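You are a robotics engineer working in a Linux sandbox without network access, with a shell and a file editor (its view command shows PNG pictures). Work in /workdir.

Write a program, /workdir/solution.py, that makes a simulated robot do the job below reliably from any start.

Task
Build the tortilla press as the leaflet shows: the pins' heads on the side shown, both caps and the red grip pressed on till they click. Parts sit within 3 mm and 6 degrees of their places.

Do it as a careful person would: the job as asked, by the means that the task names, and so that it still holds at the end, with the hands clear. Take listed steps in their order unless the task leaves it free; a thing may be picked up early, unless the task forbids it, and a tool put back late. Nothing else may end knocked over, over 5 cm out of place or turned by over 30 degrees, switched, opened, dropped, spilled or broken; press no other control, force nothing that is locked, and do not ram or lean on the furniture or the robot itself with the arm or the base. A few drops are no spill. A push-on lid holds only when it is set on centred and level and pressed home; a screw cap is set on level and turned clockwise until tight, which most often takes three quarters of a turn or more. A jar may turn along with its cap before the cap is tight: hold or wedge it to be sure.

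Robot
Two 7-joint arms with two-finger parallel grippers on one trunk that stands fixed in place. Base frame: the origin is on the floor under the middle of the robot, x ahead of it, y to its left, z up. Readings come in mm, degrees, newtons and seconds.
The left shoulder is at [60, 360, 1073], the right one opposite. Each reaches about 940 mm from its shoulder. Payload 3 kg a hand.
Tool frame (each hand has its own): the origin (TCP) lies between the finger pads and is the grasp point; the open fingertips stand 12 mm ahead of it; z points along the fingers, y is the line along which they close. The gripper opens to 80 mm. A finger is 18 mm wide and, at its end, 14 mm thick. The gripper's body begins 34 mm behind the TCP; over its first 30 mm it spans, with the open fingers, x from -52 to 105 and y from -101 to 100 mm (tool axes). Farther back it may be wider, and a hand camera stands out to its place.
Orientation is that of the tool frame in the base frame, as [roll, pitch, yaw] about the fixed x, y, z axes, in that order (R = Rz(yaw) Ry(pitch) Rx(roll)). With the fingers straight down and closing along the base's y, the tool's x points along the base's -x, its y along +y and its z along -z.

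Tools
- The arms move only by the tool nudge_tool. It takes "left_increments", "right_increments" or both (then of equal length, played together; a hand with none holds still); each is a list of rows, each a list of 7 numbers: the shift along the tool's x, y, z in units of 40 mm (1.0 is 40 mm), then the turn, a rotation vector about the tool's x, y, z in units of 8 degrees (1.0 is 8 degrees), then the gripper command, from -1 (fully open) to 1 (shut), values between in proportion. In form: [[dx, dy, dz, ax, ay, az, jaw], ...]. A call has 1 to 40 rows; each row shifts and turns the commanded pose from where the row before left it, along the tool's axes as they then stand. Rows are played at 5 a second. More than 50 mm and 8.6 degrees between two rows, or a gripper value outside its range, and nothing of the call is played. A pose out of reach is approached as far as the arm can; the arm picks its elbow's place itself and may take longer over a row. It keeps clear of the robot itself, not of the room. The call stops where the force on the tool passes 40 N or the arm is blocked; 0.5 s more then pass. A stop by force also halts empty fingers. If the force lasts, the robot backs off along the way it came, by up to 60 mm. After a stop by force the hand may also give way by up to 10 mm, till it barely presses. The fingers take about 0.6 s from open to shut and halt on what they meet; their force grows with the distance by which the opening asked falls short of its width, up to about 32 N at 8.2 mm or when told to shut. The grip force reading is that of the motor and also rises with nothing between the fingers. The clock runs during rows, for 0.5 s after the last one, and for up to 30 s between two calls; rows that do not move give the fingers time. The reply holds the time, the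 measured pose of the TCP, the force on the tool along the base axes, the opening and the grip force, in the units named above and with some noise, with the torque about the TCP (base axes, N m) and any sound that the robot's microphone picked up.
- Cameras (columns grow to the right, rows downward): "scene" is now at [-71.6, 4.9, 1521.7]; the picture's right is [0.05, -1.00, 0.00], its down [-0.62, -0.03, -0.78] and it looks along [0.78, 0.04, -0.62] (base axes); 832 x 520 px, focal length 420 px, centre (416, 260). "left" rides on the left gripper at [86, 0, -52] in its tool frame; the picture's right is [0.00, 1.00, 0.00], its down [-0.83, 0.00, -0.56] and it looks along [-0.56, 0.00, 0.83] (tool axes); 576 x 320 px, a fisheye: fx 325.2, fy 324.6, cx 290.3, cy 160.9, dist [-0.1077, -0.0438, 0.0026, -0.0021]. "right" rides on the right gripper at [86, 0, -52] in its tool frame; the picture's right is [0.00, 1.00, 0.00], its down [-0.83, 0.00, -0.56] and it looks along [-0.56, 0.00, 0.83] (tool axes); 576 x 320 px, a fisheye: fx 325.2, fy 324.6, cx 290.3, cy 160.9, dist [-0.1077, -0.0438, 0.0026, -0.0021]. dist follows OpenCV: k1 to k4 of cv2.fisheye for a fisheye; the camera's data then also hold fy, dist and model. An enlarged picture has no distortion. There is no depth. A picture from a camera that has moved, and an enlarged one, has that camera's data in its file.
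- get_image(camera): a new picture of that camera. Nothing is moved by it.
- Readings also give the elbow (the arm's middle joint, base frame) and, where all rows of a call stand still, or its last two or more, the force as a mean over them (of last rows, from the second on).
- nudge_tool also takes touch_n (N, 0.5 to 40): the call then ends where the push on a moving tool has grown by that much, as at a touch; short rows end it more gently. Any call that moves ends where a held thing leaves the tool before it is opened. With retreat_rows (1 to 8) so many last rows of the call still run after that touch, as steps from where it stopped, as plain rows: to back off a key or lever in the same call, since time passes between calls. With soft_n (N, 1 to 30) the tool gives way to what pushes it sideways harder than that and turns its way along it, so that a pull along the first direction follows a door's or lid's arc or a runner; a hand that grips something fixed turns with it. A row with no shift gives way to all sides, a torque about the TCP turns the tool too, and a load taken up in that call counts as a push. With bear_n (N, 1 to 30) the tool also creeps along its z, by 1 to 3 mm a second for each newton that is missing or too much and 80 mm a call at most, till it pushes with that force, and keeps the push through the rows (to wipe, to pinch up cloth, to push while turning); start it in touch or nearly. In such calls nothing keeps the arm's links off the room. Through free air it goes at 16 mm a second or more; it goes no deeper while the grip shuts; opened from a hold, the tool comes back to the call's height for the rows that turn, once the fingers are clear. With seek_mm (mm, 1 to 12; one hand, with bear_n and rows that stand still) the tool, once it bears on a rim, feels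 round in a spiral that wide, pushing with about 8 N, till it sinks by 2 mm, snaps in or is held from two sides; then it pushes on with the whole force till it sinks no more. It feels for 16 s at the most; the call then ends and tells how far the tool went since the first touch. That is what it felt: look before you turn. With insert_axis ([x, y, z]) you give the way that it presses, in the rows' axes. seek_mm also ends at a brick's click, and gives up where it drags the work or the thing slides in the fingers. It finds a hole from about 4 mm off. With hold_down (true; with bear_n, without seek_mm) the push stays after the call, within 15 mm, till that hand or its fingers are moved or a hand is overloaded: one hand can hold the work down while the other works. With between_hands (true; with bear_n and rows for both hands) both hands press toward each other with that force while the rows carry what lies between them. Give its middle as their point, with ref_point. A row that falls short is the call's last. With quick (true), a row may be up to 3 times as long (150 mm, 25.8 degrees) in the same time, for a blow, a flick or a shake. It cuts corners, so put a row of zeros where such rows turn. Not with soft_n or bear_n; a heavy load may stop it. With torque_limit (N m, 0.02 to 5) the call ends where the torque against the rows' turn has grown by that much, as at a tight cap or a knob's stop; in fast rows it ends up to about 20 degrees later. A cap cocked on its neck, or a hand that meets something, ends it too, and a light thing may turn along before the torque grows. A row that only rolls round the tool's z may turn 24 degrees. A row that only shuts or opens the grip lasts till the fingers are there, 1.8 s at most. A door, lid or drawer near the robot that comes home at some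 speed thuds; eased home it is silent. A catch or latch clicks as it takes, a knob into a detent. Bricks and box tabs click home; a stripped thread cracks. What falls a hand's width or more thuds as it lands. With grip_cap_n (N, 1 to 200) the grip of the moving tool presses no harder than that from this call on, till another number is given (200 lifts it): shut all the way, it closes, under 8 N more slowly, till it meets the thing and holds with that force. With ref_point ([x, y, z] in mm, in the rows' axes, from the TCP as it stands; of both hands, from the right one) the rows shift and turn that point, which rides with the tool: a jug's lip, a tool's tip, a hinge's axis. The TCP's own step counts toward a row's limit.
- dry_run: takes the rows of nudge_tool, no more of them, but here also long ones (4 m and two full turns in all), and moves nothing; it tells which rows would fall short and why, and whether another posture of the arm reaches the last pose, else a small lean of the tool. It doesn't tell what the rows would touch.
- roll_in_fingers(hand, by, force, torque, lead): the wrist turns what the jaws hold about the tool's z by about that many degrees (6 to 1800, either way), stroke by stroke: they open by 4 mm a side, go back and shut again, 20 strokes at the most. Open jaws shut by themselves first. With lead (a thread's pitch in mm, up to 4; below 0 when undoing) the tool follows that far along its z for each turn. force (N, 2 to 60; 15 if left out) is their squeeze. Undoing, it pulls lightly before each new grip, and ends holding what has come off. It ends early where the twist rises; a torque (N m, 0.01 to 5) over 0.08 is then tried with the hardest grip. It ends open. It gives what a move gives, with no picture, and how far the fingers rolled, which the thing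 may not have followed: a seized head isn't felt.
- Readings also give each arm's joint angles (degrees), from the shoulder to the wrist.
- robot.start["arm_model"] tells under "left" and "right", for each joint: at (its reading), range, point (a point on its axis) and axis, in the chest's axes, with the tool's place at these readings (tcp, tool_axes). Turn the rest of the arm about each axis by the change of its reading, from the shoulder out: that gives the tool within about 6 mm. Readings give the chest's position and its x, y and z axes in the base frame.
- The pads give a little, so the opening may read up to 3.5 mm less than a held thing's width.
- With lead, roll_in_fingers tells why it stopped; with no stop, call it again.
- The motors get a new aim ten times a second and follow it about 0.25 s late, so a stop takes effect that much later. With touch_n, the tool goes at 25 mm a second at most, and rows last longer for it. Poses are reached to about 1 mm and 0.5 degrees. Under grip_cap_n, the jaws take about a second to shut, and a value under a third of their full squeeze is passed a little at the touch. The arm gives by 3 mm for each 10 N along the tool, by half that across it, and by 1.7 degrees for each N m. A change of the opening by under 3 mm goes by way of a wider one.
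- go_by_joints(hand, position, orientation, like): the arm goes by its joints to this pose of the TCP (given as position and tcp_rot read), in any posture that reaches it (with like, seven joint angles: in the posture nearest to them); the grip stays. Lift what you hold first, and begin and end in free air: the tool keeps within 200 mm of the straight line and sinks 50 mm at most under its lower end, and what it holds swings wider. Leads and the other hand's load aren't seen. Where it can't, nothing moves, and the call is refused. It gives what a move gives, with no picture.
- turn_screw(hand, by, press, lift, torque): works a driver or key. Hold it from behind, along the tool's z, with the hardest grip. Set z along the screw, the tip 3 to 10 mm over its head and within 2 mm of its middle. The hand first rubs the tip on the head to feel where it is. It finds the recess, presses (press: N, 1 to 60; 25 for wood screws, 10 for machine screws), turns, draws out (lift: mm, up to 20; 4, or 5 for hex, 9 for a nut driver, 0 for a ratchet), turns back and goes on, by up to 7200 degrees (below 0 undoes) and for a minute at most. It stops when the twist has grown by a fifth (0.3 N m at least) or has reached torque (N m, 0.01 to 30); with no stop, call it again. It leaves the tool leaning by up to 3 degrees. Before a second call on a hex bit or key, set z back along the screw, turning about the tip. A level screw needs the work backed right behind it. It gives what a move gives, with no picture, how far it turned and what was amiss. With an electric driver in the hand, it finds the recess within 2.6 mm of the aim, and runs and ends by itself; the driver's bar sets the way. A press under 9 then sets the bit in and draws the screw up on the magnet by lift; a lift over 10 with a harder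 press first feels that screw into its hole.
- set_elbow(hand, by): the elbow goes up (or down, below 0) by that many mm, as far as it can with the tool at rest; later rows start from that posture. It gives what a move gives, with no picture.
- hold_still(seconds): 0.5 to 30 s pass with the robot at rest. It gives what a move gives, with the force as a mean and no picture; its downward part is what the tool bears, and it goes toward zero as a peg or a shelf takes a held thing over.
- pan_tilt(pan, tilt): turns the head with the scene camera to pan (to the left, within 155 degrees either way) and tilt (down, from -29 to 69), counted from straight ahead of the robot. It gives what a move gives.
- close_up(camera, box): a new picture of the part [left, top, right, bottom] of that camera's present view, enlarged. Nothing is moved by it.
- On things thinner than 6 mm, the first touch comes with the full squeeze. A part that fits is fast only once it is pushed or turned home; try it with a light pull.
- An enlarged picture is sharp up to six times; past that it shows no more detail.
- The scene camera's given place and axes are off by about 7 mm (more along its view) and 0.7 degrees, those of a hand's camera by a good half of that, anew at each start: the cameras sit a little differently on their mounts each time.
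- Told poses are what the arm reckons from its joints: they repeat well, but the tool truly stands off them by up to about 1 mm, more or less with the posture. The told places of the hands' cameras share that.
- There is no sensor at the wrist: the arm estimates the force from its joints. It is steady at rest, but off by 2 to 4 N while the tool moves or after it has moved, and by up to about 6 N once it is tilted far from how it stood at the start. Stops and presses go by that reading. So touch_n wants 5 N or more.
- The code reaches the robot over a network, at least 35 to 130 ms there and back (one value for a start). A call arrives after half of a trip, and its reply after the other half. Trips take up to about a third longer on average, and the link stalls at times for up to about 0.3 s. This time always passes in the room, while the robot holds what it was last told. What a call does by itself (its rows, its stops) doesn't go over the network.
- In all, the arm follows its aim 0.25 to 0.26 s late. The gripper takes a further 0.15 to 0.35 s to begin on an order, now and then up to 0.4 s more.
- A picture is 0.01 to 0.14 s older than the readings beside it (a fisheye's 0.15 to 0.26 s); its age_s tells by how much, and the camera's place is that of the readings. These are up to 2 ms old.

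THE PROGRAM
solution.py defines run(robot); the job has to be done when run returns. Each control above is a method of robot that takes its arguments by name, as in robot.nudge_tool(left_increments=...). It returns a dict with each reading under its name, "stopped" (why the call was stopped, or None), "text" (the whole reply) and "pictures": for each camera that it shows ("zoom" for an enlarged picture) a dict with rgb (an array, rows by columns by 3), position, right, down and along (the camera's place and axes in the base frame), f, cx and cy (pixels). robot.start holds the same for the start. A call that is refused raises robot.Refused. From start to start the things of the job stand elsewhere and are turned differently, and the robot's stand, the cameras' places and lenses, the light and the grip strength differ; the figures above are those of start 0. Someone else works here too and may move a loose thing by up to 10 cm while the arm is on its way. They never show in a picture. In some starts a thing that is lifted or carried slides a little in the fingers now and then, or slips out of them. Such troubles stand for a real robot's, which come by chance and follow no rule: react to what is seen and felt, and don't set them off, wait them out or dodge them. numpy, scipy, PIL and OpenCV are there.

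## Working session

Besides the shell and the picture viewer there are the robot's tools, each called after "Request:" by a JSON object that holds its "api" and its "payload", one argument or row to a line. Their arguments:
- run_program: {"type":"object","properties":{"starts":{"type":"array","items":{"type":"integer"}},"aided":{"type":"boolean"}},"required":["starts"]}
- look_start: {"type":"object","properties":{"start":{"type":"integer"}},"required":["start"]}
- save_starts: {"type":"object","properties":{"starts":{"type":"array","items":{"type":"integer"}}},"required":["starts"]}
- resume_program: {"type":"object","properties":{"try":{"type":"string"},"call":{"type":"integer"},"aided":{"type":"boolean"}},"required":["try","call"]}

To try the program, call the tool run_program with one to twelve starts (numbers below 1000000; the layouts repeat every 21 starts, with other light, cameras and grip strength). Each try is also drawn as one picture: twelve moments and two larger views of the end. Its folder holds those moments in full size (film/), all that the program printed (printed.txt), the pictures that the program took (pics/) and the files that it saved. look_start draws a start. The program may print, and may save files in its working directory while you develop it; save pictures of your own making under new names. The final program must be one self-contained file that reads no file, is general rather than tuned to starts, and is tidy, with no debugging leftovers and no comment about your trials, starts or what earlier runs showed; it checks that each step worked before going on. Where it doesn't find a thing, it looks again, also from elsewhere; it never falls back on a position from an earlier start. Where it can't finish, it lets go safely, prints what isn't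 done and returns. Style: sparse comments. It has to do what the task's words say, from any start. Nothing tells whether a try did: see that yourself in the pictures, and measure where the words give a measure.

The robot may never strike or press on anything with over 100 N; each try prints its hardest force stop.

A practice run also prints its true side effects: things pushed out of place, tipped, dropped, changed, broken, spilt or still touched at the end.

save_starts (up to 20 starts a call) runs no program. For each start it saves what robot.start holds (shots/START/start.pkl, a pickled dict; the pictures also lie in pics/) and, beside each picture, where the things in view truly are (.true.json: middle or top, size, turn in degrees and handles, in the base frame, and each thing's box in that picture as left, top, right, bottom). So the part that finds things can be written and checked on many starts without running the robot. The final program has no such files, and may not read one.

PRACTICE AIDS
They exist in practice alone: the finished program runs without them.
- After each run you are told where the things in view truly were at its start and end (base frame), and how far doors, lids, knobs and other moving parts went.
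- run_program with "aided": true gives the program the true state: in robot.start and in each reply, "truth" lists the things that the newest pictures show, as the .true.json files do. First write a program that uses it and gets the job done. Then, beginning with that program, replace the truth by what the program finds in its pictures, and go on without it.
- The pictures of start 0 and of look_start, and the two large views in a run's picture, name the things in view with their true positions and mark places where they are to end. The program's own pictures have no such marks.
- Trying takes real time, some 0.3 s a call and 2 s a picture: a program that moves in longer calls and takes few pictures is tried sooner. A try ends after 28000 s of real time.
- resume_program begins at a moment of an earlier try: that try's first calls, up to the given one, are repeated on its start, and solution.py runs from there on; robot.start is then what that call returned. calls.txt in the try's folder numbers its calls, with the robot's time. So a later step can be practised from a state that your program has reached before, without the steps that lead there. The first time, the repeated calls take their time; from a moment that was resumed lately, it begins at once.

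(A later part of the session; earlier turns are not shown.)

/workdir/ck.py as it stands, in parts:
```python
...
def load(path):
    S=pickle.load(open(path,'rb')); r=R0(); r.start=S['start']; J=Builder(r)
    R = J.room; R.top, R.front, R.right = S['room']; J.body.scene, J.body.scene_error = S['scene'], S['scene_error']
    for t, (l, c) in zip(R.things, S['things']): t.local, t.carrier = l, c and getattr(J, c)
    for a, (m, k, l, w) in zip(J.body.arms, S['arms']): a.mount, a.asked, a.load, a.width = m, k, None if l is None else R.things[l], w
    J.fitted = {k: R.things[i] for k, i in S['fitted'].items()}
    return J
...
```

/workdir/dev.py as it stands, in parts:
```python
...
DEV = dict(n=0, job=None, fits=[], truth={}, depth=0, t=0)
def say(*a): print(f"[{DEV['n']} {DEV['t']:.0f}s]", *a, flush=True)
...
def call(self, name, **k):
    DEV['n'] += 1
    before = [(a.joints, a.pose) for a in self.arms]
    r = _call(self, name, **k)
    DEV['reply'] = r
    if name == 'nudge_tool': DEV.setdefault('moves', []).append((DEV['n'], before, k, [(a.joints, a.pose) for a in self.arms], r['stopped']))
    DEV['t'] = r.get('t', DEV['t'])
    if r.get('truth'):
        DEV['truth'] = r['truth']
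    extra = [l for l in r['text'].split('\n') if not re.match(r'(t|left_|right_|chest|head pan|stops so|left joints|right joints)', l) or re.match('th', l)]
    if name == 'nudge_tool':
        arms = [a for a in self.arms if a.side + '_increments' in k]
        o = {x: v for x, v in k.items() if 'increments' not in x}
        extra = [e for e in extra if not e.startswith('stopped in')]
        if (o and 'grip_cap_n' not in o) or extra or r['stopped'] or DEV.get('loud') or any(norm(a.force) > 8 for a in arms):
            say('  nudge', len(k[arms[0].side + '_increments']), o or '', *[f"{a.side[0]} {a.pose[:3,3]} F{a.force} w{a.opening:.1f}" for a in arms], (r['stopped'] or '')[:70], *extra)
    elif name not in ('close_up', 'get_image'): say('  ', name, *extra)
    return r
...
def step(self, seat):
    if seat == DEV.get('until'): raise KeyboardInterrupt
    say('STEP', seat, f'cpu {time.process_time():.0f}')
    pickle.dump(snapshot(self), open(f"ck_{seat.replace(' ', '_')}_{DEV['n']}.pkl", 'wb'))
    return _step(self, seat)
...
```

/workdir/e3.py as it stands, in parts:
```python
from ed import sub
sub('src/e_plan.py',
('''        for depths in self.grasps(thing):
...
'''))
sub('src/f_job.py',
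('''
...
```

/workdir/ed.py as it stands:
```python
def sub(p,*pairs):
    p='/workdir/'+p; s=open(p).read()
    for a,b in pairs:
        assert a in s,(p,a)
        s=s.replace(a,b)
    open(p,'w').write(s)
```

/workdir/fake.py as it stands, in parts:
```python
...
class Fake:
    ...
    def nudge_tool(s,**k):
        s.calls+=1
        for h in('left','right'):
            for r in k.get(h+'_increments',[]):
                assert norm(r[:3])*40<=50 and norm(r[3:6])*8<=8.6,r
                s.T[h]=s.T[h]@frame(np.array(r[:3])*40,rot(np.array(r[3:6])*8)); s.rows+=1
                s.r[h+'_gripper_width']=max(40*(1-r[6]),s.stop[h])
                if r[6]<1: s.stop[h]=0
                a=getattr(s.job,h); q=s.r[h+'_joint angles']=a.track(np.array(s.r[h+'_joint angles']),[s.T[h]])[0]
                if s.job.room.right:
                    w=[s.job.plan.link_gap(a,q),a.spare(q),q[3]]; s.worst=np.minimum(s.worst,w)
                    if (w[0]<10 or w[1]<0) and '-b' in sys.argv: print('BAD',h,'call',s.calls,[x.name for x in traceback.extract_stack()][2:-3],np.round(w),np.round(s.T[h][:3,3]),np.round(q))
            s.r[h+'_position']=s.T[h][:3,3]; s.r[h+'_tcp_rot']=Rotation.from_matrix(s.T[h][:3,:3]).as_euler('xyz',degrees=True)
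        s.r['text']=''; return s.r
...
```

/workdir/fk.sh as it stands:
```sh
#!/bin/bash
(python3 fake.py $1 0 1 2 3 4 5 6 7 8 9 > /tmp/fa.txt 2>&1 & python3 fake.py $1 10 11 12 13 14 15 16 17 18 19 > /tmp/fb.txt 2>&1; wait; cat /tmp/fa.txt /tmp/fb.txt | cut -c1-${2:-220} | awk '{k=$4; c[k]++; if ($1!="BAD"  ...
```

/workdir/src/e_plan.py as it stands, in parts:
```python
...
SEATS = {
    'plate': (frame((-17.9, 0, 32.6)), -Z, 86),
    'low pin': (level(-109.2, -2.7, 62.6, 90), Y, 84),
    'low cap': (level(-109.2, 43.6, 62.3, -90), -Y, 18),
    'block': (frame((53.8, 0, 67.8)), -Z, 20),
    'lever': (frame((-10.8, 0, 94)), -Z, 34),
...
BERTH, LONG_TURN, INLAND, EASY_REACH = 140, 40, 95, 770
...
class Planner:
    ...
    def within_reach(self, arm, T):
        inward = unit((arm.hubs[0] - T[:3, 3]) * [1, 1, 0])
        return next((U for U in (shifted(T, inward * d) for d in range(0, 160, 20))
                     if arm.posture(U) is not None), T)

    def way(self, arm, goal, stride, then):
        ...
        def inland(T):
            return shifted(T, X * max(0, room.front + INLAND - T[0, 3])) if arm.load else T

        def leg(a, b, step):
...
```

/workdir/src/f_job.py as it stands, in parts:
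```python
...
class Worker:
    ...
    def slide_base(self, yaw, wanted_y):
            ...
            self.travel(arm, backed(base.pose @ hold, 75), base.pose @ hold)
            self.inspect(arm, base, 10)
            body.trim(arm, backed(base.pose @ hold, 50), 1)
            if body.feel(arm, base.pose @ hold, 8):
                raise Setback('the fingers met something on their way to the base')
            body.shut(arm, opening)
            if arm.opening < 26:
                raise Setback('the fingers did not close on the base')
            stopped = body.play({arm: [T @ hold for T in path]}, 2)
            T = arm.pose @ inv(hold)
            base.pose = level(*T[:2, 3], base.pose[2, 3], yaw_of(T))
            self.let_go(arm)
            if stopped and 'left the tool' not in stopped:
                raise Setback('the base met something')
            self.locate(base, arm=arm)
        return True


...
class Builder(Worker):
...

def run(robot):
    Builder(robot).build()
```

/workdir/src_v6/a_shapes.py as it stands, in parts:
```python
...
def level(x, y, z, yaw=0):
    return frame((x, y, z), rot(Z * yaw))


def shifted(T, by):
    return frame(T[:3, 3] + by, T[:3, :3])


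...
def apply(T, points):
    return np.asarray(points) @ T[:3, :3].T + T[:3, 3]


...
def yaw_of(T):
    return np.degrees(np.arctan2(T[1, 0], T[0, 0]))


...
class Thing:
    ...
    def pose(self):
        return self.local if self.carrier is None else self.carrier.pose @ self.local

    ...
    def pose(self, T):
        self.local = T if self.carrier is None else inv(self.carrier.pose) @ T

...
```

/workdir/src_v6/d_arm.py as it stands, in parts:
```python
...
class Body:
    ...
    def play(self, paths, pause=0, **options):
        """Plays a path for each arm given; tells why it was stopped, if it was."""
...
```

```bash
cd /workdir; ./fk.sh -b 160; grep -n "SETBACK\|STEP\|make_room" runs/029_start44/printed.txt | cut -c1-120; ls runs/029_start44 | grep ck_
```

```text
0 ok ['grip'] rows 2118 calls 191 cpu 10 front 502.0 gap/spare/j4 [76. 21. 51.] swings 1
1 ok ['grip'] rows 1900 calls 180 cpu 13 front 498.0 gap/spare/j4 [64. 10. 47.] swings 0
2 ok ['grip'] rows 1962 calls 178 cpu 24 front 502.0 gap/spare/j4 [18. 20. 43.] swings 4
3 ok ['grip'] rows 1875 calls 168 cpu 14 front 504.0 gap/spare/j4 [30.  7. 39.] swings 3
4 ok ['grip'] rows 1808 calls 167 cpu 8 front 548.0 gap/spare/j4 [33.  9. 45.] swings 6
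5 ok ['grip'] rows 1677 calls 155 cpu 5 front 500.0 gap/spare/j4 [40. 34. 54.] swings 4
6 ok ['grip'] rows 2138 calls 189 cpu 10 front 496.0 gap/spare/j4 [61. 10. 50.] swings 3
7 ok ['grip'] rows 1860 calls 167 cpu 7 front 502.0 gap/spare/j4 [25. 21. 48.] swings 4
8 ok ['grip'] rows 2047 calls 186 cpu 13 front 550.0 gap/spare/j4 [36. 15. 41.] swings 2
9 ok ['grip'] rows 2088 calls 180 cpu 11 front 508.0 gap/spare/j4 [26. 17. 53.] swings 4
10 ok ['grip'] rows 1785 calls 168 cpu 10 front 504.0 gap/spare/j4 [34. 12. 57.] swings 2
BAD right call 46 ['fit_loose', 'slide_in', 'line_up', 'travel', 'follow'] [10. 70. 98.] [ 706. -104. 1005.] [ -6.  29.  36.  98. -43.  55. -79.]
BAD right call 46 ['fit_loose', 'slide_in', 'line_up', 'travel', 'follow'] [  8.  72. 101.] [ 685.  -92. 1005.] [  -8.   27.   40.  101.  -45.   54. -102.]
BAD right call 47 ['fit_loose', 'slide_in', 'line_up', 'travel', 'follow'] [  7.  70. 104.] [ 670.  -83. 1005.] [ -10.   26.   43.  104.  -47.   54. -120.]
BAD right call 47 ['fit_loose', 'slide_in', 'line_up', 'travel', 'follow'] [  7.  66. 107.] [ 649.  -70. 1005.] [ -12.   24.   47.  107.  -50.   54. -143.]
BAD right call 47 ['fit_loose', 'slide_in', 'line_up', 'travel', 'follow'] [  8.  43. 110.] [ 629.  -58. 1005.] [ -14.   23.   51.  110.  -52.   54. -166.]
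BAD right call 47 ['fit_loose', 'slide_in', 'line_up', 'travel', 'follow'] [  9.  19. 113.] [ 608.  -46. 1005.] [ -16.   22.   55.  113.  -54.   54. -190.]
11 ok ['grip'] rows 2193 calls 196 cpu 25 front 506.0 gap/spare/j4 [ 7.  7. 44.] swings 5
12 ok ['grip'] rows 1997 calls 198 cpu 48 front 500.0 gap/spare/j4 [18. 14. 40.] swings 12
13 ok ['grip'] rows 1956 calls 181 cpu 10 front 602.0 gap/spare/j4 [52.  2.  8.] swings 6
14 ok ['grip'] rows 1964 calls 166 cpu 9 front 508.0 gap/spare/j4 [19. 21. 46.] swings 0
15 ok ['grip'] rows 1816 calls 167 cpu 8 front 502.0 gap/spare/j4 [25. 14. 61.] swings 3
16 ok ['grip'] rows 1782 calls 168 cpu 11 front 508.0 gap/spare/j4 [49. 17. 50.] swings 1
BAD right call 27 ['fit_loose', 'fetch', 'pick', 'seize', 'travel', 'follow'] [  8.  72. 102.] [ 643. -143. 1093.] [ 14.  11.   4. 102.   9.  65. -58.]
17 ok ['grip'] rows 1838 calls 176 cpu 15 front 496.0 gap/spare/j4 [ 8. 19. 41.] swings 11
18 ok ['grip'] rows 1927 calls 171 cpu 9 front 502.0 gap/spare/j4 [18.  5. 34.] swings 4
19 ok ['grip'] rows 1931 calls 180 cpu 18 front 502.0 gap/spare/j4 [21. 14. 49.] swings 4
21:[12 12s] STEP plate cpu 10
45:[35 70s] STEP low pin cpu 12
63:[60 120s] SETBACK the base met something
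88:[71 132s] STEP low pin cpu 16
140:[127 244s] STEP low cap cpu 21
178:[165 317s] STEP block cpu 23
185:[169 323s] SETBACK the block is not where it was
216:[180 334s] STEP block cpu 24
249:[204 374s] STEP lever cpu 26
276:[232 427s] STEP high pin cpu 27
326:[269 521s] STEP high cap cpu 50
374:[321 622s] STEP grip cpu 53
388:[333 650s] SETBACK the right hand did not get to its place (stopped in row 25 (right hand): the held thing left the 
391:[333 650s] SETBACK the grip has slipped out of the hand
431:[342 658s] STEP grip cpu 55
437:[344 670s] make_room grip
462:[372 725s] SETBACK the right hand did not get to its place (stopped in row 7 (right hand): the held thing left the t
465:[372 725s] SETBACK the grip has slipped out of the hand
506:[383 738s] STEP grip cpu 74
557:[433 802s] SETBACK the grip did not click
606:[451 838s] STEP grip cpu 79
699:[550 951s] SETBACK the grip does not go in
748:[567 981s] STEP grip cpu 87
841:[655 1077s] SETBACK the grip does not go in
890:[672 1107s] STEP grip cpu 95
983:[758 1201s] SETBACK the grip does not go in
1032:[775 1230s] STEP grip cpu 103
1117:[864 1329s] SETBACK the grip does not go in
1166:[881 1359s] STEP grip cpu 111
1251:[965 1453s] SETBACK the grip does not go in
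1300:[982 1484s] STEP grip cpu 118
1393:[1068 1578s] SETBACK the grip does not go in
ck_block_165.pkl
ck_block_180.pkl
ck_grip_321.pkl
ck_grip_342.pkl
ck_grip_383.pkl
ck_grip_451.pkl
ck_grip_567.pkl
ck_grip_672.pkl
ck_grip_775.pkl
ck_grip_881.pkl
ck_grip_982.pkl
ck_high_cap_269.pkl
ck_high_pin_232.pkl
ck_lever_204.pkl
ck_low_cap_127.pkl
ck_low_pin_35.pkl
ck_low_pin_71.pkl
ck_plate_12.pkl
```

```bash
cd /workdir; sed -i 's/if (w\[0\]<10 or w\[1\]<0) and/if (w[0]<10 or w[1]<0 or w[2]<30) and/' fake.py; python3 fake.py -b -v 13 | cut -c1-900
```

```text
BAD left call 75 ['fit_cap', 'travel', 'follow'] [390.  23.  29.] [ 691. -128. 1040.] [ 46.  62. -19.  29.   5.  89.  82.]
BAD left call 75 ['fit_cap', 'travel', 'follow'] [396.  22.  28.] [ 697. -123. 1040.] [ 45.  62. -17.  28.   4.  89.  79.]
BAD left call 150 ['fit_cap', 'travel', 'follow'] [435.  18.  24.] [ 692. -123. 1075.] [ 32.  61.  20.  24. -17.  96. -94.]
BAD left call 150 ['fit_cap', 'travel', 'follow'] [440.  18.  24.] [ 699. -115. 1075.] [ 33.  61.  13.  24. -12.  95. -95.]
BAD left call 150 ['fit_cap', 'travel', 'follow'] [452.   2.   8.] [ 703.  -97. 1075.] [ 35.  69.  10.   8. -11. 101. -94.]
13 ok ['grip'] rows 1956 calls 181 cpu 11 front 602.0 gap/spare/j4 [52.  2.  8.] swings 6
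    r:hold0 h174 t-0 l0 | -> base 140,-22,0 | l:plate32@162,231,34 h84 t6 l-0 | ->h180 t6 l-0 | l:hold0 h180 t-0 l0 | -> base 140,20,-0 | r:pin22@245,-358,20 h104 t12 l0 | ->h90 t12 l32 | r:cap22@88,-405,14 h100 t12 l0 | ->h-135 t12 l0 | l:cap22@42,-128,14 h-135 t12 l-0 | ->h90 t12 l8 | l:block56@138,470,17 h168 t12 l-0 | ->h180 t12 l0 | r:lever32@191,-172,13 h177 t-0 l0 | ->h180 t-0 l0 | r:pin22@191,-374,20 h-76 t12 l-0 | ->h-90 t12 l-16 | r:cap22@46,-297,14 h-112 t12 l0 | ->h-135 t12 l0 | l:cap22@47,-123,13 h45 t0 l0 | ->h90 t-0 l16 | r:grip28@83,-241,16 h-166 t-0 l-0 | ->h180 t-0 l0
```

```bash
cd /workdir; python3 - <<'EOF'
from ed import sub
sub('src/e_plan.py',("            return shifted(T, X * max(0, room.front + INLAND - T[0, 3])) if arm.load else T\n",
"            return self.within_reach(arm, shifted(T, X * max(0, room.front + INLAND - T[0, 3]))) if arm.load else T\n"))
EOF
python3 fake.py -b 13 | cut -c1-200; python3 build.py dev.py; printf "/workdir/runs/029_start44/ck_grip_451.pkl\n\n" > dev.cfg; tail -3 runs/029_start44/calls.txt; grep -n "^451 \|^450 " runs/029_start44/calls.txt
```

```text
13 ok ['grip'] rows 1950 calls 180 cpu 11 front 602.0 gap/spare/j4 [52.  9. 43.] swings 4
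1075 1598.2 s nudge_tool
1076 1600.5 s nudge_tool
1077 1604.3 s nudge_tool
450:450 838.5 s close_up
451:451 838.6 s close_up
```

Request:
{"api": "resume_program", "payload": {
  "try": "029_start44",
  "call": 451,
  "aided": true
}}

```text
start 44: the program ran to its end; ended at 912 s after 42 calls; force stops 1, the hardest at 40 N; side effects: none; picture: runs/030_start44/film.png
truly, at the start (base frame, mm): press base middle [725.0, 70.0, 970.0], turned 173.0 degrees; top plate middle [674.0, 335.0, 940.0], turned -94.0 degrees; pressure block middle [544.0, 448.0, 930.0], turned -178.0 degrees; press lever middle [727.0, -71.0, 926.0], turned 180.0 degrees; pivot pin middle [838.0, -155.0, 930.0], turned 83.0 degrees; pivot pin middle [893.0, -162.0, 930.0], turned 83.0 degrees; lever grip middle [710.0, -132.0, 929.0], turned -164.0 degrees; pin cap middle [684.0, -242.0, 924.0], turned -15.0 degrees; pin cap middle [535.0, -163.0, 924.0], turned -6.0 degrees; pin rest middle [864.0, -172.0, 923.0], turned -97.0 degrees; tortilla press leaflet middle [879.0, 410.0, 1048.0], turned -90.0 degrees
truly, at the end (base frame, mm): press base middle [649.0, 203.0, 970.0], turned 5.0 degrees; top plate middle [632.0, 200.0, 973.0], turned 4.0 degrees; pressure block middle [703.0, 205.0, 983.0], turned 4.0 degrees; press lever middle [639.0, 202.0, 1009.0], turned 11.0 degrees; pivot pin middle [541.0, 191.0, 977.0], turned 5.0 degrees; pivot pin middle [755.0, 208.0, 1008.0], turned 5.0 degrees; lever grip middle [497.0, 191.0, 1009.0], turned 94.0 degrees; pin cap middle [751.0, 254.0, 1008.0], turned -8.0 degrees; pin cap middle [537.0, 237.0, 977.0], turned 4.0 degrees
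truly, parts that move: wrap drawer slides from 0 (shut) to 357 (open) mm: 0 at the start, 0 to 0 on the way, 0 at the end; baking tool drawer slides from 0 (shut) to 357 (open) mm: 0 at the start, 0 to 0 on the way, 0 at the end
ilt 0
The plate is 1.4 mm and 0.4 degrees from its place.
The low pin is 1.1 mm and 2.0 degrees from its place.
The low cap is 0.5 mm and 0.3 degrees from its place.
The block is 1.5 mm and 0.0 degrees from its place.
The lever is 1.0 mm and 0.3 degrees from its place.
The high pin is 0.5 mm and 0.7 degrees from its place.
The high cap is 0.6 mm and 1.6 degrees from its place.
The grip is 0.9 mm and 1.0 degrees from its place.
[492 908s] free_hands
The press is built.
...................................................................................................
...................................................................................................
...................................................................................................
...................................................................................................
...................................................................................................
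...................................................................................................
...................................................................................................
...................................................................................................
...................................................................................................
...................................................................................................
...................................................................................................
...................................................................................................
...................................................................................................
...................................................................................................
...................................................................................................
...................................................................................................
...................................................................................................
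...................................................................................................
...................................................................................................
...................................................................................................

[493 912s] END 8 [] cpu 6
```

```bash
cd /workdir; for r in runs/029_start*; do grep -B6 "SETBACK the base met" $r/printed.txt | grep "nudge\|slide_base\|inspect\|->" | cut -c1-260 | sed "s|^|${r#runs/029_} |"; done
```

```text
start42 [75 156s] inspect left base 10
start42 [78 156s]    -> [653.7   0.8 915.1] 174.4 err [-0.   0.   1.3] yaw 0 tilt 0
start42 [80 162s]   nudge 13 {'touch_n': 8} l [549.7  11.6 996.7] F[-1.  -2.5  1.2] w80.0 
start42 [84 177s]   nudge 40  l [673.5 111.6 997. ] F[-1.6 -1.4  1.1] w55.1 stopped in row 12 (left hand): the force on the tool passed its limit 
start44 [50 103s] inspect left base 10
start44 [53 103s]    -> [653.1 110.6 916.1] 171.0 err [-0.2  0.6  2.3] yaw 0 tilt 0
start44 [55 108s]   nudge 12 {'touch_n': 8} l [548.9 126.7 998. ] F[-0.7 -3.2 -0.2] w78.3 
start44 [58 116s]   nudge 40  l [569.8 179.8 997.7] F[-1.1 -1.7 -1.4] w55.9 stopped in row 18 (left hand): the force on the tool passed its limit 
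start48 [55 121s] inspect left base 10
start48 [58 121s]    -> [657.2 -31.9 916.2] 170.9 err [1.9 0.8 2.4] yaw -0 tilt 0
start48 [60 126s]   nudge 13 {'touch_n': 8} l [552.5 -15.  998.4] F[0.7 1.  0.1] w79.9 
start48 [63 134s]   nudge 40  l [578.2  53.6 998.3] F[ 0.8 -0.9  1.8] w55.1 stopped in row 22 (left hand): the force on the tool passed its limit 
start50 [51 102s] inspect left base 10
start50 [54 102s]    -> [702.8  66.5 916.1] 166.2 err [0.9 0.7 2.3] yaw 0 tilt 0
start50 [56 107s]   nudge 13 {'touch_n': 8} l [600.7  91.3 998.5] F[0.5 0.4 1. ] w79.2 
start50 [59 117s]   nudge 40  l [651.5 169.9 997.6] F[-1.   0.7  1.3] w56.4 stopped in row 28 (left hand): the force on the tool passed its limit 
start51 [65 138s] inspect left base 10
start51 [68 138s]    -> [648.1  72.6 915.4] 177.7 err [0.3 0.6 1.6] yaw 1 tilt 0
start51 [70 144s]   nudge 12 {'touch_n': 8} l [543.2  76.7 997.9] F[-1.4  0.8 -1.8] w78.0 
start51 [74 157s]   nudge 40  l [644.  186.2 996.5] F[-1.   2.  -0.5] w57.6 stopped in row 6 (left hand): the force on the tool passed its limit a
start52 [36 67s] inspect left base 10
start52 [38 67s]    -> [760.2  12.8 915.7] -1.2 err [0.1 0.8 1.9] yaw -0 tilt 0
start52 [40 73s]   nudge 12 {'touch_n': 8} l [651.1  14.7 979.7] F[-0.6  1.9  2.9] w79.9 
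start52 [43 79s]   nudge 28  l [619.6  27.7 979.6] F[-4.2  0.8  2.1] w66.0 stopped in row 9 (left hand): the force on the tool passed its limit a
start55 [13 20s] inspect right base 10
start55 [15 20s]    -> [822.3 -21.3 915.3] -6.1 err [ 0.2 -0.4  1.5] yaw -0 tilt 0
start55 [17 25s]   nudge 13 {'touch_n': 8} r [714.   -9.4 979.1] F[0.4 0.4 1.2] w80.0 
start55 [20 31s]   nudge 19  r [665.2 -17.9 979.3] F[-2.8  0.   1.5] w66.0 stopped in row 12 (right hand): the force on the tool passed its limit
```

```bash
cd /workdir; python3 - <<'EOF'
import pickle,glob,numpy as np
np.set_printoptions(precision=1, suppress=True, linewidth=200)
for r in sorted(glob.glob('runs/029_start*')):
    m=pickle.load(open(r+'/moves.pkl','rb'))[1]
    for n,b,k,a,s in m:
        if s and 'its limit' in s:
            side=[x for x in k if 'incre' in x][0]; i=0 if 'left' in side else 1
            rows=np.array(k[side]); print(r[-7:],n,s[:400]); print('    joints',b[i][0],'->',a[i][0],' step mm',np.linalg.norm(rows[:,:3],axis=1).max()*40,'deg',np.abs(rows[:,5]).max()*8)
EOF
```

```text
start42 84 stopped in row 12 (left hand): the force on the tool passed its limit at 40 N (the readings are from after the stop); the commanded pose is now the measured one
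    joints [-27.   29.6  57.2 104.8 -28.2  61.3  11.1] -> [-23.4  36.5  55.9  95.9 -32.9  65.5  -6.3]  step mm 3.630757463308903 deg 1.9775418728970555
start44 58 stopped in row 18 (left hand): the force on the tool passed its limit at 40 N (the readings are from after the stop); the commanded pose is now the measured one
    joints [ 12.1   3.9  13.5 125.4  -1.5  50.8  70.3] -> [  8.1   3.8  11.5 125.4  -1.   50.9  34.2]  step mm 3.6872212361567263 deg 3.2252081444067624
start48 63 stopped in row 22 (left hand): the force on the tool passed its limit at 40 N (the readings are from after the stop); the commanded pose is now the measured one
    joints [ -3.8  22.4  45.6 107.4 -19.5  58.4  93.9] -> [-17.3  20.8  51.9 111.5 -19.7  56.9  50.7]  step mm 3.9054482552065433 deg 3.4315817867252947
start48 349 stopped in row 1 (right hand): the force on the tool passed its limit at 40 N (the readings are from after the stop); the commanded pose is now the measured one
    joints [ 43.   12.6 -22.  129.3  19.7  29.5 -39.8] -> [ 43.   12.7 -21.9 129.4  19.7  29.3 -39.8]  step mm 1.7053025658242407e-13 deg 2.3122479660433135e-15
start50 59 stopped in row 28 (left hand): the force on the tool passed its limit at 40 N (the readings are from after the stop); the commanded pose is now the measured one
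    joints [ 12.   14.   15.1 111.9  -3.9  54.5  67.6] -> [  3.   17.2  16.1 107.6  -5.7  55.9  13.5]  step mm 3.899215126647305 deg 2.737079338178855
start51 74 stopped in row 6 (left hand): the force on the tool passed its limit at 40 N (the readings are from after the stop); the commanded pose is now the measured one
    joints [ 12.   12.8   5.3 113.3  -1.2  54.2  -8.9] -> [ 11.3  14.9   5.6 110.3  -1.7  55.1 -15.1]  step mm 3.6611420656571325 deg 1.9940929272637378
start52 43 stopped in row 9 (left hand): the force on the tool passed its limit at 40 N (the readings are from after the stop); the commanded pose is now the measured one
    joints [18.3 29.4 14.5 91.9 -8.6 59.7 34.1] -> [ 17.1  23.5  15.3 101.   -7.1  56.4  33.5]  step mm 5.444188719778435 deg 0.06176669788845162
start55 20 stopped in row 12 (right hand): the force on the tool passed its limit at 40 N (the readings are from after the stop); the commanded pose is now the measured one
    joints [ 16.3  42.   17.5  71.7 -12.7  68.4  40.4] -> [ 13.8  32.1  19.4  88.5 -11.2  61.4  38.4]  step mm 5.022995366619162 deg 0.36573408578288746
```

```bash
cd /workdir; python3 - <<'EOF'
from ed import sub
sub('src/f_job.py',("            stopped = body.play({arm: [T @ hold for T in path]}, 2)\n",
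"            stopped = body.play({arm: [shifted(T @ hold, Z * 2.5) for T in path] + [path[-1] @ hold]}, 2)\n"))
EOF
python3 build.py dev.py; printf "\n\n" > dev.cfg; cat > hook.py <<'EOF'
_bb = Builder.bring_base_round
def _bb2(self, first):
    _bb(self, first); say('BASE', self.base.pose[:3, 3], yaw_of(self.base.pose)); raise KeyboardInterrupt
Builder.bring_base_round = _bb2
EOF
sed -i "s/print(('.' \* 99 + '\\\\n') \* 20)/print(('.' * 199 + '\\\\n') * 10)/" dev.py; python3 build.py dev.py; tail -1 dev.py | cut -c1-300
```

```text
    pickle.dump(DEV['fits'], open('fits.pkl', 'wb')); pickle.dump((robot.start['arm_model'], DEV.get('moves')), open('moves.pkl', 'wb')); print(('.' * 199 + '\n') * 10); say('END', len(J.fitted), [f'{n} {s[:44]}' for n, s in DEV.get('sb', []) if 'left the tool' not in s], f'cpu {time.process_time():
```

Request:
{"api": "run_program", "payload": {
  "starts": [42,44,48,50,51,52],
  "aided": true
}}

```text
start 42: the program ran to its end; ended at 234 s after 117 calls; force stops 0; side effects: none; picture: runs/031_start42/film.png
truly, at the start (base frame, mm): press base middle [703.0, -32.0, 970.0], turned 178.0 degrees; top plate middle [627.0, 227.0, 940.0], turned -2.0 degrees; pressure block middle [667.0, 412.0, 930.0], turned 157.0 degrees; press lever middle [718.0, -171.0, 926.0], turned -174.0 degrees; pivot pin middle [788.0, -319.0, 930.0], turned 62.0 degrees; pivot pin middle [838.0, -345.0, 930.0], turned 62.0 degrees; lever grip middle [742.0, -232.0, 929.0], turned -178.0 degrees; pin cap middle [580.0, -319.0, 924.0], turned -16.0 degrees; pin cap middle [551.0, -361.0, 924.0], turned 18.0 degrees; tortilla press leaflet middle [882.0, 303.0, 1048.0], turned -90.0 degrees; pin rest middle [807.0, -344.0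, 923.0], turned -118.0 degrees
truly, at the end (base frame, mm): press base middle [642.0, 23.0, 970.0], turned 1.0 degrees; top plate middle [624.0, 21.0, 973.0], turned 1.0 degrees; pressure block middle [667.0, 412.0, 930.0], turned 157.0 degrees; press lever middle [718.0, -171.0, 926.0], turned -174.0 degrees; pivot pin middle [788.0, -319.0, 930.0], turned 62.0 degrees; pivot pin middle [838.0, -345.0, 930.0], turned 62.0 degrees; lever grip middle [742.0, -232.0, 929.0], turned -178.0 degrees; pin cap middle [580.0, -319.0, 924.0], turned -16.0 degrees; pin cap middle [551.0, -361.0, 924.0], turned 18.0 degrees; wrap drawer middle [685.0, -174.0, 756.0], slid to 0.0 (shut 0.0, open 357.0); tortilla press leaflet middle [882.0, 303.0, 1048.0], turned -90.0 degrees
truly, parts that move: wrap drawer slides from 0 (shut) to 357 (open) mm: 0 at the start, 0 to 0 on the way, 0 at the end; baking tool drawer slides from 0 (shut) to 357 (open) mm: 0 at the start, 0 to 0 on the way, 0 at the end
.1] [-0.   0.2  0. ]
[106 216s]    -> [645.8  10.1 915.4] 9.1 err [-0.1  0.1  1.6] yaw 0 tilt 0
[108 222s]   nudge 12 {'touch_n': 8} l [538.1  -6.9 980.3] F[ 0.  -1.7  2.9] w79.5 
[111 227s] let_go left
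[113 231s] locate base
[114 234s] inspect left base 25 0.7
[115 234s]   match base 0.80 [-0.5  1.1 -0.8] [-0.   0.4  0.5]
[117 234s]    -> [641.2  22.1 914.7] 1.1 err [-0.4 -0.8  0.9] yaw 0 tilt 0
[117 234s] BASE [641.2  22.1 914.7] 1.0878955752299801
[117 234s] until
.......................................................................................................................................................................................................
.......................................................................................................................................................................................................
.......................................................................................................................................................................................................
.......................................................................................................................................................................................................
.......................................................................................................................................................................................................
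.......................................................................................................................................................................................................
.......................................................................................................................................................................................................
.......................................................................................................................................................................................................
.......................................................................................................................................................................................................
.......................................................................................................................................................................................................

[117 234s] END 1 [] cpu 17

start 44: the program ran to its end; ended at 144 s after 67 calls; force stops 0; side effects: none; picture: runs/031_start44/film.png
truly, at the start (base frame, mm): press base middle [725.0, 70.0, 970.0], turned 173.0 degrees; top plate middle [674.0, 335.0, 940.0], turned -94.0 degrees; pressure block middle [544.0, 448.0, 930.0], turned -178.0 degrees; press lever middle [727.0, -71.0, 926.0], turned 180.0 degrees; pivot pin middle [838.0, -155.0, 930.0], turned 83.0 degrees; pivot pin middle [893.0, -162.0, 930.0], turned 83.0 degrees; lever grip middle [710.0, -132.0, 929.0], turned -164.0 degrees; pin cap middle [684.0, -242.0, 924.0], turned -15.0 degrees; pin cap middle [535.0, -163.0, 924.0], turned -6.0 degrees; pin rest middle [864.0, -172.0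, 923.0], turned -97.0 degrees; tortilla press leaflet middle [879.0, 410.0, 1048.0], turned -90.0 degrees
truly, at the end (base frame, mm): press base middle [643.0, 113.0, 970.0], turned -1.0 degrees; top plate middle [625.0, 112.0, 973.0], turned -1.0 degrees; pressure block middle [544.0, 448.0, 930.0], turned -178.0 degrees; press lever middle [727.0, -71.0, 926.0], turned 180.0 degrees; pivot pin middle [838.0, -155.0, 930.0], turned 83.0 degrees; pivot pin middle [893.0, -162.0, 930.0], turned 83.0 degrees; lever grip middle [710.0, -132.0, 929.0], turned -164.0 degrees; pin cap middle [684.0, -242.0, 924.0], turned -15.0 degrees; pin cap middle [535.0, -163.0, 924.0], turned -6.0 degrees; wrap drawer middle [685.0, -74.0, 756.0], slid to 0.0 (shut 0.0, open 357.0); tortilla press leaflet middle [879.0, 410.0, 1048.0], turned -90.0 degrees
truly, parts that move: wrap drawer slides from 0 (shut) to 357 (open) mm: 0 at the start, 0 to 0 on the way, 0 at the end; baking tool drawer slides from 0 (shut) to 357 (open) mm: 0 at the start, 0 to 0 on the way, 0 at the end
0.5  0.8 -0.5] [-0.1 -0.1 -0. ]
[54 103s]    -> [648.8 112.4 916.1] 171.8 err [0.5 0.5 2.3] yaw -0 tilt 0
[56 108s]   nudge 12 {'touch_n': 8} l [544.3 127.6 998. ] F[-0.5 -3.1  0.5] w77.9 
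[61 131s] let_go left
[63 135s] locate base
[64 143s] inspect left base 25 0.7
[65 143s]   match base 0.80 [ 2.   3.4 -0.2] [-0.1 -0.1 -1. ]
[67 143s]    -> [643.9 112.9 915.7] -0.7 err [0.6 0.1 1.9] yaw 0 tilt 0
[67 143s] BASE [643.9 112.9 915.7] -0.6733685134715371
[67 143s] until
.......................................................................................................................................................................................................
.......................................................................................................................................................................................................
.......................................................................................................................................................................................................
.......................................................................................................................................................................................................
.......................................................................................................................................................................................................
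.......................................................................................................................................................................................................
.......................................................................................................................................................................................................
.......................................................................................................................................................................................................
.......................................................................................................................................................................................................
.......................................................................................................................................................................................................

[67 143s] END 1 [] cpu 14

start 48: the program ran to its end; ended at 186 s after 84 calls; force stops 0; side effects: none; picture: runs/031_start48/film.png
truly, at the start (base frame, mm): press base middle [750.0, -76.0, 970.0], turned 172.0 degrees; top plate middle [652.0, 139.0, 940.0], turned -176.0 degrees; pressure block middle [588.0, 373.0, 930.0], turned -147.0 degrees; press lever middle [709.0, -210.0, 926.0], turned -180.0 degrees; pivot pin middle [778.0, -322.0, 930.0], turned 123.0 degrees; pivot pin middle [825.0, -292.0, 930.0], turned 123.0 degrees; lever grip middle [626.0, -275.0, 929.0], turned -171.0 degrees; pin cap middle [637.0, -330.0, 924.0], turned 17.0 degrees; pin cap middle [639.0, -389.0, 924.0], turned -29.0 degrees; tortilla press leaflet middle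 [879.0, 260.0, 1048.0], turned -90.0 degrees
truly, at the end (base frame, mm): press base middle [641.0, 5.0, 970.0], turned 3.0 degrees; top plate middle [622.0, 3.0, 973.0], turned 3.0 degrees; pressure block middle [588.0, 373.0, 930.0], turned -147.0 degrees; press lever middle [709.0, -210.0, 926.0], turned -180.0 degrees; pivot pin middle [778.0, -322.0, 930.0], turned 123.0 degrees; pivot pin middle [825.0, -292.0, 930.0], turned 123.0 degrees; lever grip middle [626.0, -275.0, 929.0], turned -171.0 degrees; pin cap middle [637.0, -330.0, 924.0], turned 17.0 degrees; pin cap middle [639.0, -389.0, 924.0], turned -29.0 degrees; tortilla press leaflet middle [879.0, 260.0, 1048.0], turned -90.0 degrees; pin rest middle [809.0, -318.0, 923.0], turned -57.0 degrees; wrap drawer middle [685.0, -224.0, 756.0], slid to 0.0 (shut 0.0, open 357.0)
truly, parts that move: wrap drawer slides from 0 (shut) to 357 (open) mm: 0 at the start, 0 to 0 on the way, 0 at the end; baking tool drawer slides from 0 (shut) to 357 (open) mm: 0 at the start, 0 to 0 on the way, 0 at the end
5  0.7  0.4] [-0.1  0.  -0.2]
[73 167s]    -> [650.9 -29.9 916.5] 25.9 err [0.6 0.  2.7] yaw -0 tilt 0
[75 172s]   nudge 13 {'touch_n': 8} r [552.3 -76.8 980.3] F[ 1.  -2.1  1.7] w78.1 
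[78 179s] let_go right
[80 183s] locate base
[81 186s] inspect right base 25 0.7
[82 186s]   match base 0.84 [-0.3  3.7 -0.5] [ 0.1 -0.   2. ]
[84 186s]    -> [641.3   5.1 915.7] 2.9 err [ 0.1 -0.   1.9] yaw -0 tilt 0
[84 186s] BASE [641.3   5.1 915.7] 2.879689285981779
[84 186s] until
.......................................................................................................................................................................................................
.......................................................................................................................................................................................................
.......................................................................................................................................................................................................
.......................................................................................................................................................................................................
.......................................................................................................................................................................................................
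.......................................................................................................................................................................................................
.......................................................................................................................................................................................................
.......................................................................................................................................................................................................
.......................................................................................................................................................................................................
.......................................................................................................................................................................................................

[84 186s] END 1 [] cpu 16

start 50: the program ran to its end; ended at 160 s after 80 calls; force stops 0; side effects: none; picture: runs/031_start50/film.png
truly, at the start (base frame, mm): press base middle [766.0, 23.0, 970.0], turned 171.0 degrees; top plate middle [696.0, 296.0, 940.0], turned -99.0 degrees; pressure block middle [624.0, 499.0, 930.0], turned -60.0 degrees; press lever middle [759.0, -110.0, 926.0], turned 180.0 degrees; pivot pin middle [751.0, -293.0, 930.0], turned 58.0 degrees; pivot pin middle [798.0, -322.0, 930.0], turned 58.0 degrees; lever grip middle [784.0, -199.0, 929.0], turned 171.0 degrees; pin cap middle [608.0, -186.0, 924.0], turned 5.0 degrees; pin cap middle [675.0, -217.0, 924.0], turned -21.0 degrees; pin rest middle [767.0, -319.0,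 923.0], turned -122.0 degrees; tortilla press leaflet middle [917.0, 387.0, 1048.0], turned -88.0 degrees
truly, at the end (base frame, mm): press base middle [692.0, 98.0, 970.0], turned 7.0 degrees; top plate middle [674.0, 95.0, 973.0], turned 7.0 degrees; pressure block middle [624.0, 499.0, 930.0], turned -60.0 degrees; press lever middle [759.0, -110.0, 926.0], turned 180.0 degrees; pivot pin middle [751.0, -293.0, 930.0], turned 58.0 degrees; pivot pin middle [798.0, -322.0, 930.0], turned 58.0 degrees; lever grip middle [784.0, -199.0, 929.0], turned 171.0 degrees; pin cap middle [608.0, -186.0, 924.0], turned 5.0 degrees; pin cap middle [675.0, -217.0, 924.0], turned -21.0 degrees; wrap drawer middle [735.0, -124.0, 756.0], slid to 0.0 (shut 0.0, open 357.0); tortilla press leaflet middle [917.0, 387.0, 1048.0], turned -88.0 degrees
truly, parts that move: wrap drawer slides from 0 (shut) to 357 (open) mm: 0 at the start, 0 to 0 on the way, 0 at the end; baking tool drawer slides from 0 (shut) to 357 (open) mm: 0 at the start, 0 to 0 on the way, 0 at the end
0.9  0.6  1.3] [-0.3  0.1 -0.4]
[69 140s]    -> [702.2  66.3 916. ] 31.6 err [1.1 0.5 2.2] yaw -0 tilt 0
[71 145s]   nudge 13 {'touch_n': 8} l [609.2   9.6 979.9] F[-0.8  0.4  1.2] w79.6 
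[74 152s] let_go left
[76 157s] locate base
[77 160s] inspect left base 25 0.7
[78 160s]   match base 0.78 [ 0.1 12.8 -0.3] [-0.2  0.2  5. ]
[80 160s]    -> [692.   97.8 915.6] 6.5 err [-0.   0.   1.8] yaw -0 tilt 0
[80 160s] BASE [692.   97.8 915.6] 6.513196805472572
[80 160s] until
.......................................................................................................................................................................................................
.......................................................................................................................................................................................................
.......................................................................................................................................................................................................
.......................................................................................................................................................................................................
.......................................................................................................................................................................................................
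.......................................................................................................................................................................................................
.......................................................................................................................................................................................................
.......................................................................................................................................................................................................
.......................................................................................................................................................................................................
.......................................................................................................................................................................................................

[80 160s] END 1 [] cpu 15

start 51: the program ran to its end; ended at 154 s after 66 calls; force stops 0; side effects: none; picture: runs/031_start51/film.png
truly, at the start (base frame, mm): press base middle [781.0, 39.0, 970.0], turned -175.0 degrees; top plate middle [641.0, 263.0, 940.0], turned 178.0 degrees; pressure block middle [600.0, 415.0, 930.0], turned 62.0 degrees; press lever middle [736.0, -104.0, 926.0], turned 175.0 degrees; pivot pin middle [733.0, -289.0, 930.0], turned 69.0 degrees; pivot pin middle [785.0, -310.0, 930.0], turned 69.0 degrees; lever grip middle [725.0, -195.0, 929.0], turned 156.0 degrees; pin cap middle [619.0, -220.0, 924.0], turned -1.0 degrees; pin cap middle [570.0, -316.0, 924.0], turned -30.0 degrees; pin rest middle [754.0, -312.0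, 923.0], turned -111.0 degrees; tortilla press leaflet middle [877.0, 364.0, 1048.0], turned -90.0 degrees
truly, at the end (base frame, mm): press base middle [649.0, 76.0, 970.0], turned 2.0 degrees; top plate middle [631.0, 73.0, 973.0], turned 1.0 degrees; pressure block middle [600.0, 415.0, 930.0], turned 62.0 degrees; press lever middle [736.0, -104.0, 926.0], turned 175.0 degrees; pivot pin middle [733.0, -289.0, 930.0], turned 69.0 degrees; pivot pin middle [785.0, -310.0, 930.0], turned 69.0 degrees; lever grip middle [725.0, -195.0, 929.0], turned 156.0 degrees; pin cap middle [619.0, -220.0, 924.0], turned -1.0 degrees; pin cap middle [570.0, -316.0, 924.0], turned -30.0 degrees; wrap drawer middle [685.0, -124.0, 756.0], slid to 0.0 (shut 0.0, open 357.0); tortilla press leaflet middle [877.0, 364.0, 1048.0], turned -90.0 degrees
truly, parts that move: wrap drawer slides from 0 (shut) to 357 (open) mm: 0 at the start, 0 to 0 on the way, 0 at the end; baking tool drawer slides from 0 (shut) to 357 (open) mm: 0 at the start, 0 to 0 on the way, 0 at the end
0.73 [ 0.1  0.6 -0.8] [-0.2  0.   0.2]
[53 110s]    -> [649.8  68.4 915.1] -177.4 err [0.  0.5 1.3] yaw 1 tilt 0
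[55 115s]   nudge 12 {'touch_n': 8} l [545.3  64.2 998.2] F[-0.7 -1.   0. ] w78.2 
[60 140s] let_go left
[62 144s] locate base
[63 153s] inspect left base 25 0.7
[64 153s]   match base 0.78 [ 0.2  3.9 -0.1] [0.  0.2 1.1]
[66 153s]    -> [648.9  76.5 915.2] 2.3 err [0.  0.4 1.4] yaw 0 tilt 0
[66 153s] BASE [648.9  76.5 915.2] 2.29560446308147
[66 153s] until
.......................................................................................................................................................................................................
.......................................................................................................................................................................................................
.......................................................................................................................................................................................................
.......................................................................................................................................................................................................
.......................................................................................................................................................................................................
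.......................................................................................................................................................................................................
.......................................................................................................................................................................................................
.......................................................................................................................................................................................................
.......................................................................................................................................................................................................
.......................................................................................................................................................................................................

[66 153s] END 1 [] cpu 14

start 52: the program ran to its end; ended at 96 s after 54 calls; force stops 0; side effects: none; picture: runs/031_start52/film.png
truly, at the start (base frame, mm): press base middle [760.0, 12.0, 970.0], turned -1.0 degrees; top plate middle [642.0, 262.0, 940.0], turned 11.0 degrees; pressure block middle [595.0, 560.0, 930.0], turned 10.0 degrees; press lever middle [738.0, -133.0, 926.0], turned 179.0 degrees; pivot pin middle [734.0, -286.0, 930.0], turned 52.0 degrees; pivot pin middle [778.0, -320.0, 930.0], turned 52.0 degrees; lever grip middle [586.0, -199.0, 929.0], turned -167.0 degrees; pin cap middle [622.0, -255.0, 924.0], turned -34.0 degrees; pin cap middle [561.0, -321.0, 924.0], turned 13.0 degrees; tortilla press leaflet middle [879.0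, 360.0, 1048.0], turned -90.0 degrees; pin rest middle [748.0, -314.0, 923.0], turned -128.0 degrees
truly, at the end (base frame, mm): press base middle [645.0, 57.0, 970.0], turned -1.0 degrees; top plate middle [627.0, 57.0, 973.0], turned -2.0 degrees; pressure block middle [595.0, 560.0, 930.0], turned 10.0 degrees; press lever middle [738.0, -133.0, 926.0], turned 179.0 degrees; pivot pin middle [734.0, -286.0, 930.0], turned 52.0 degrees; pivot pin middle [778.0, -320.0, 930.0], turned 52.0 degrees; lever grip middle [586.0, -199.0, 929.0], turned -167.0 degrees; pin cap middle [622.0, -255.0, 924.0], turned -34.0 degrees; pin cap middle [561.0, -321.0, 924.0], turned 13.0 degrees; wrap drawer middle [685.0, -124.0, 756.0], slid to 0.0 (shut 0.0, open 357.0); tortilla press leaflet middle [879.0, 360.0, 1048.0], turned -90.0 degrees
truly, parts that move: wrap drawer slides from 0 (shut) to 357 (open) mm: 0 at the start, 0 to 0 on the way, 0 at the end; baking tool drawer slides from 0 (shut) to 357 (open) mm: 0 at the start, 0 to 0 on the way, 0 at the end
915.8] -1.1 err [0.2 1.  2. ] yaw -0 tilt 0
[45 78s]   nudge 12 {'touch_n': 8} l [651.3  15.4 980.3] F[-0.9  0.4  2.4] w79.9 
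[48 88s]   nudge 29  l [533.1  59.3 981.2] F[ 7.1 -5.6  2.4] w66.0 
[48 88s] let_go left
[50 93s] locate base
[51 96s] inspect left base 25 0.7
[52 96s]   match base 0.82 [ 1.8 -0.3 -0.8] [ 0.1  0.3 -0. ]
[54 96s]    -> [644.3  57.2 914.9] -0.9 err [-0.7  0.2  1.1] yaw 0 tilt 0
[54 96s] BASE [644.3  57.2 914.9] -0.9303947677057006
[54 96s] until
.......................................................................................................................................................................................................
.......................................................................................................................................................................................................
.......................................................................................................................................................................................................
.......................................................................................................................................................................................................
.......................................................................................................................................................................................................
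.......................................................................................................................................................................................................
.......................................................................................................................................................................................................
.......................................................................................................................................................................................................
.......................................................................................................................................................................................................
.......................................................................................................................................................................................................

[54 96s] END 1 [] cpu 13
```

```bash
cd /workdir; rm hook.py; python3 - <<'EOF'
from ed import sub
sub('src/f_job.py',("            stopped = body.play({arm: [shifted(T @ hold, Z * 2.5) for T in path] + [path[-1] @ hold]}, 2)\n",
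"            # The hand takes a part of the weight, so that the base slides without jerks.\n            stopped = body.play({arm: [shifted(T @ hold, Z * 2.5) for T in path] + [path[-1] @ hold]}, 2)\n"))
sub('dev.py',("def run(robot):\n","""def true_errors(J):
    out = []
    try:
        T = {}
        for t in DEV.get('seen', {}).values(): T.setdefault(t['name'].split()[-1], []).append(np.array(t['centre'], float))
        B = level(*T['base'][0][:2], 915, yaw_of(J.base.pose))
        for seat, thing in J.fitted.items():
            c = apply(SEATS[seat][0], thing.shape.centre)
            e = min((apply(inv(B), p) - c for p in T[thing.kind]), key=norm)
            out.append(f"{seat[0]}{seat.split()[-1][0]} {norm(e[:2]):.1f}")
    except Exception as e: out.append(repr(e))
    return ' '.join(out)
def run(robot):
"""),
("        DEV['truth'] = r['truth']\n","        DEV['truth'] = r['truth']\n        if name in ('close_up', 'get_image') and len(r['truth']) > 7: DEV['seen'] = dict(enumerate(r['truth']))\n"),
("f'cpu {time.process_time():.0f}')\n\x00" if 0 else "if 'left the tool' not in s], f'cpu","if 'left the tool' not in s], true_errors(J), f'cpu"))
EOF
python3 build.py dev.py
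```

```text
(no output)
```

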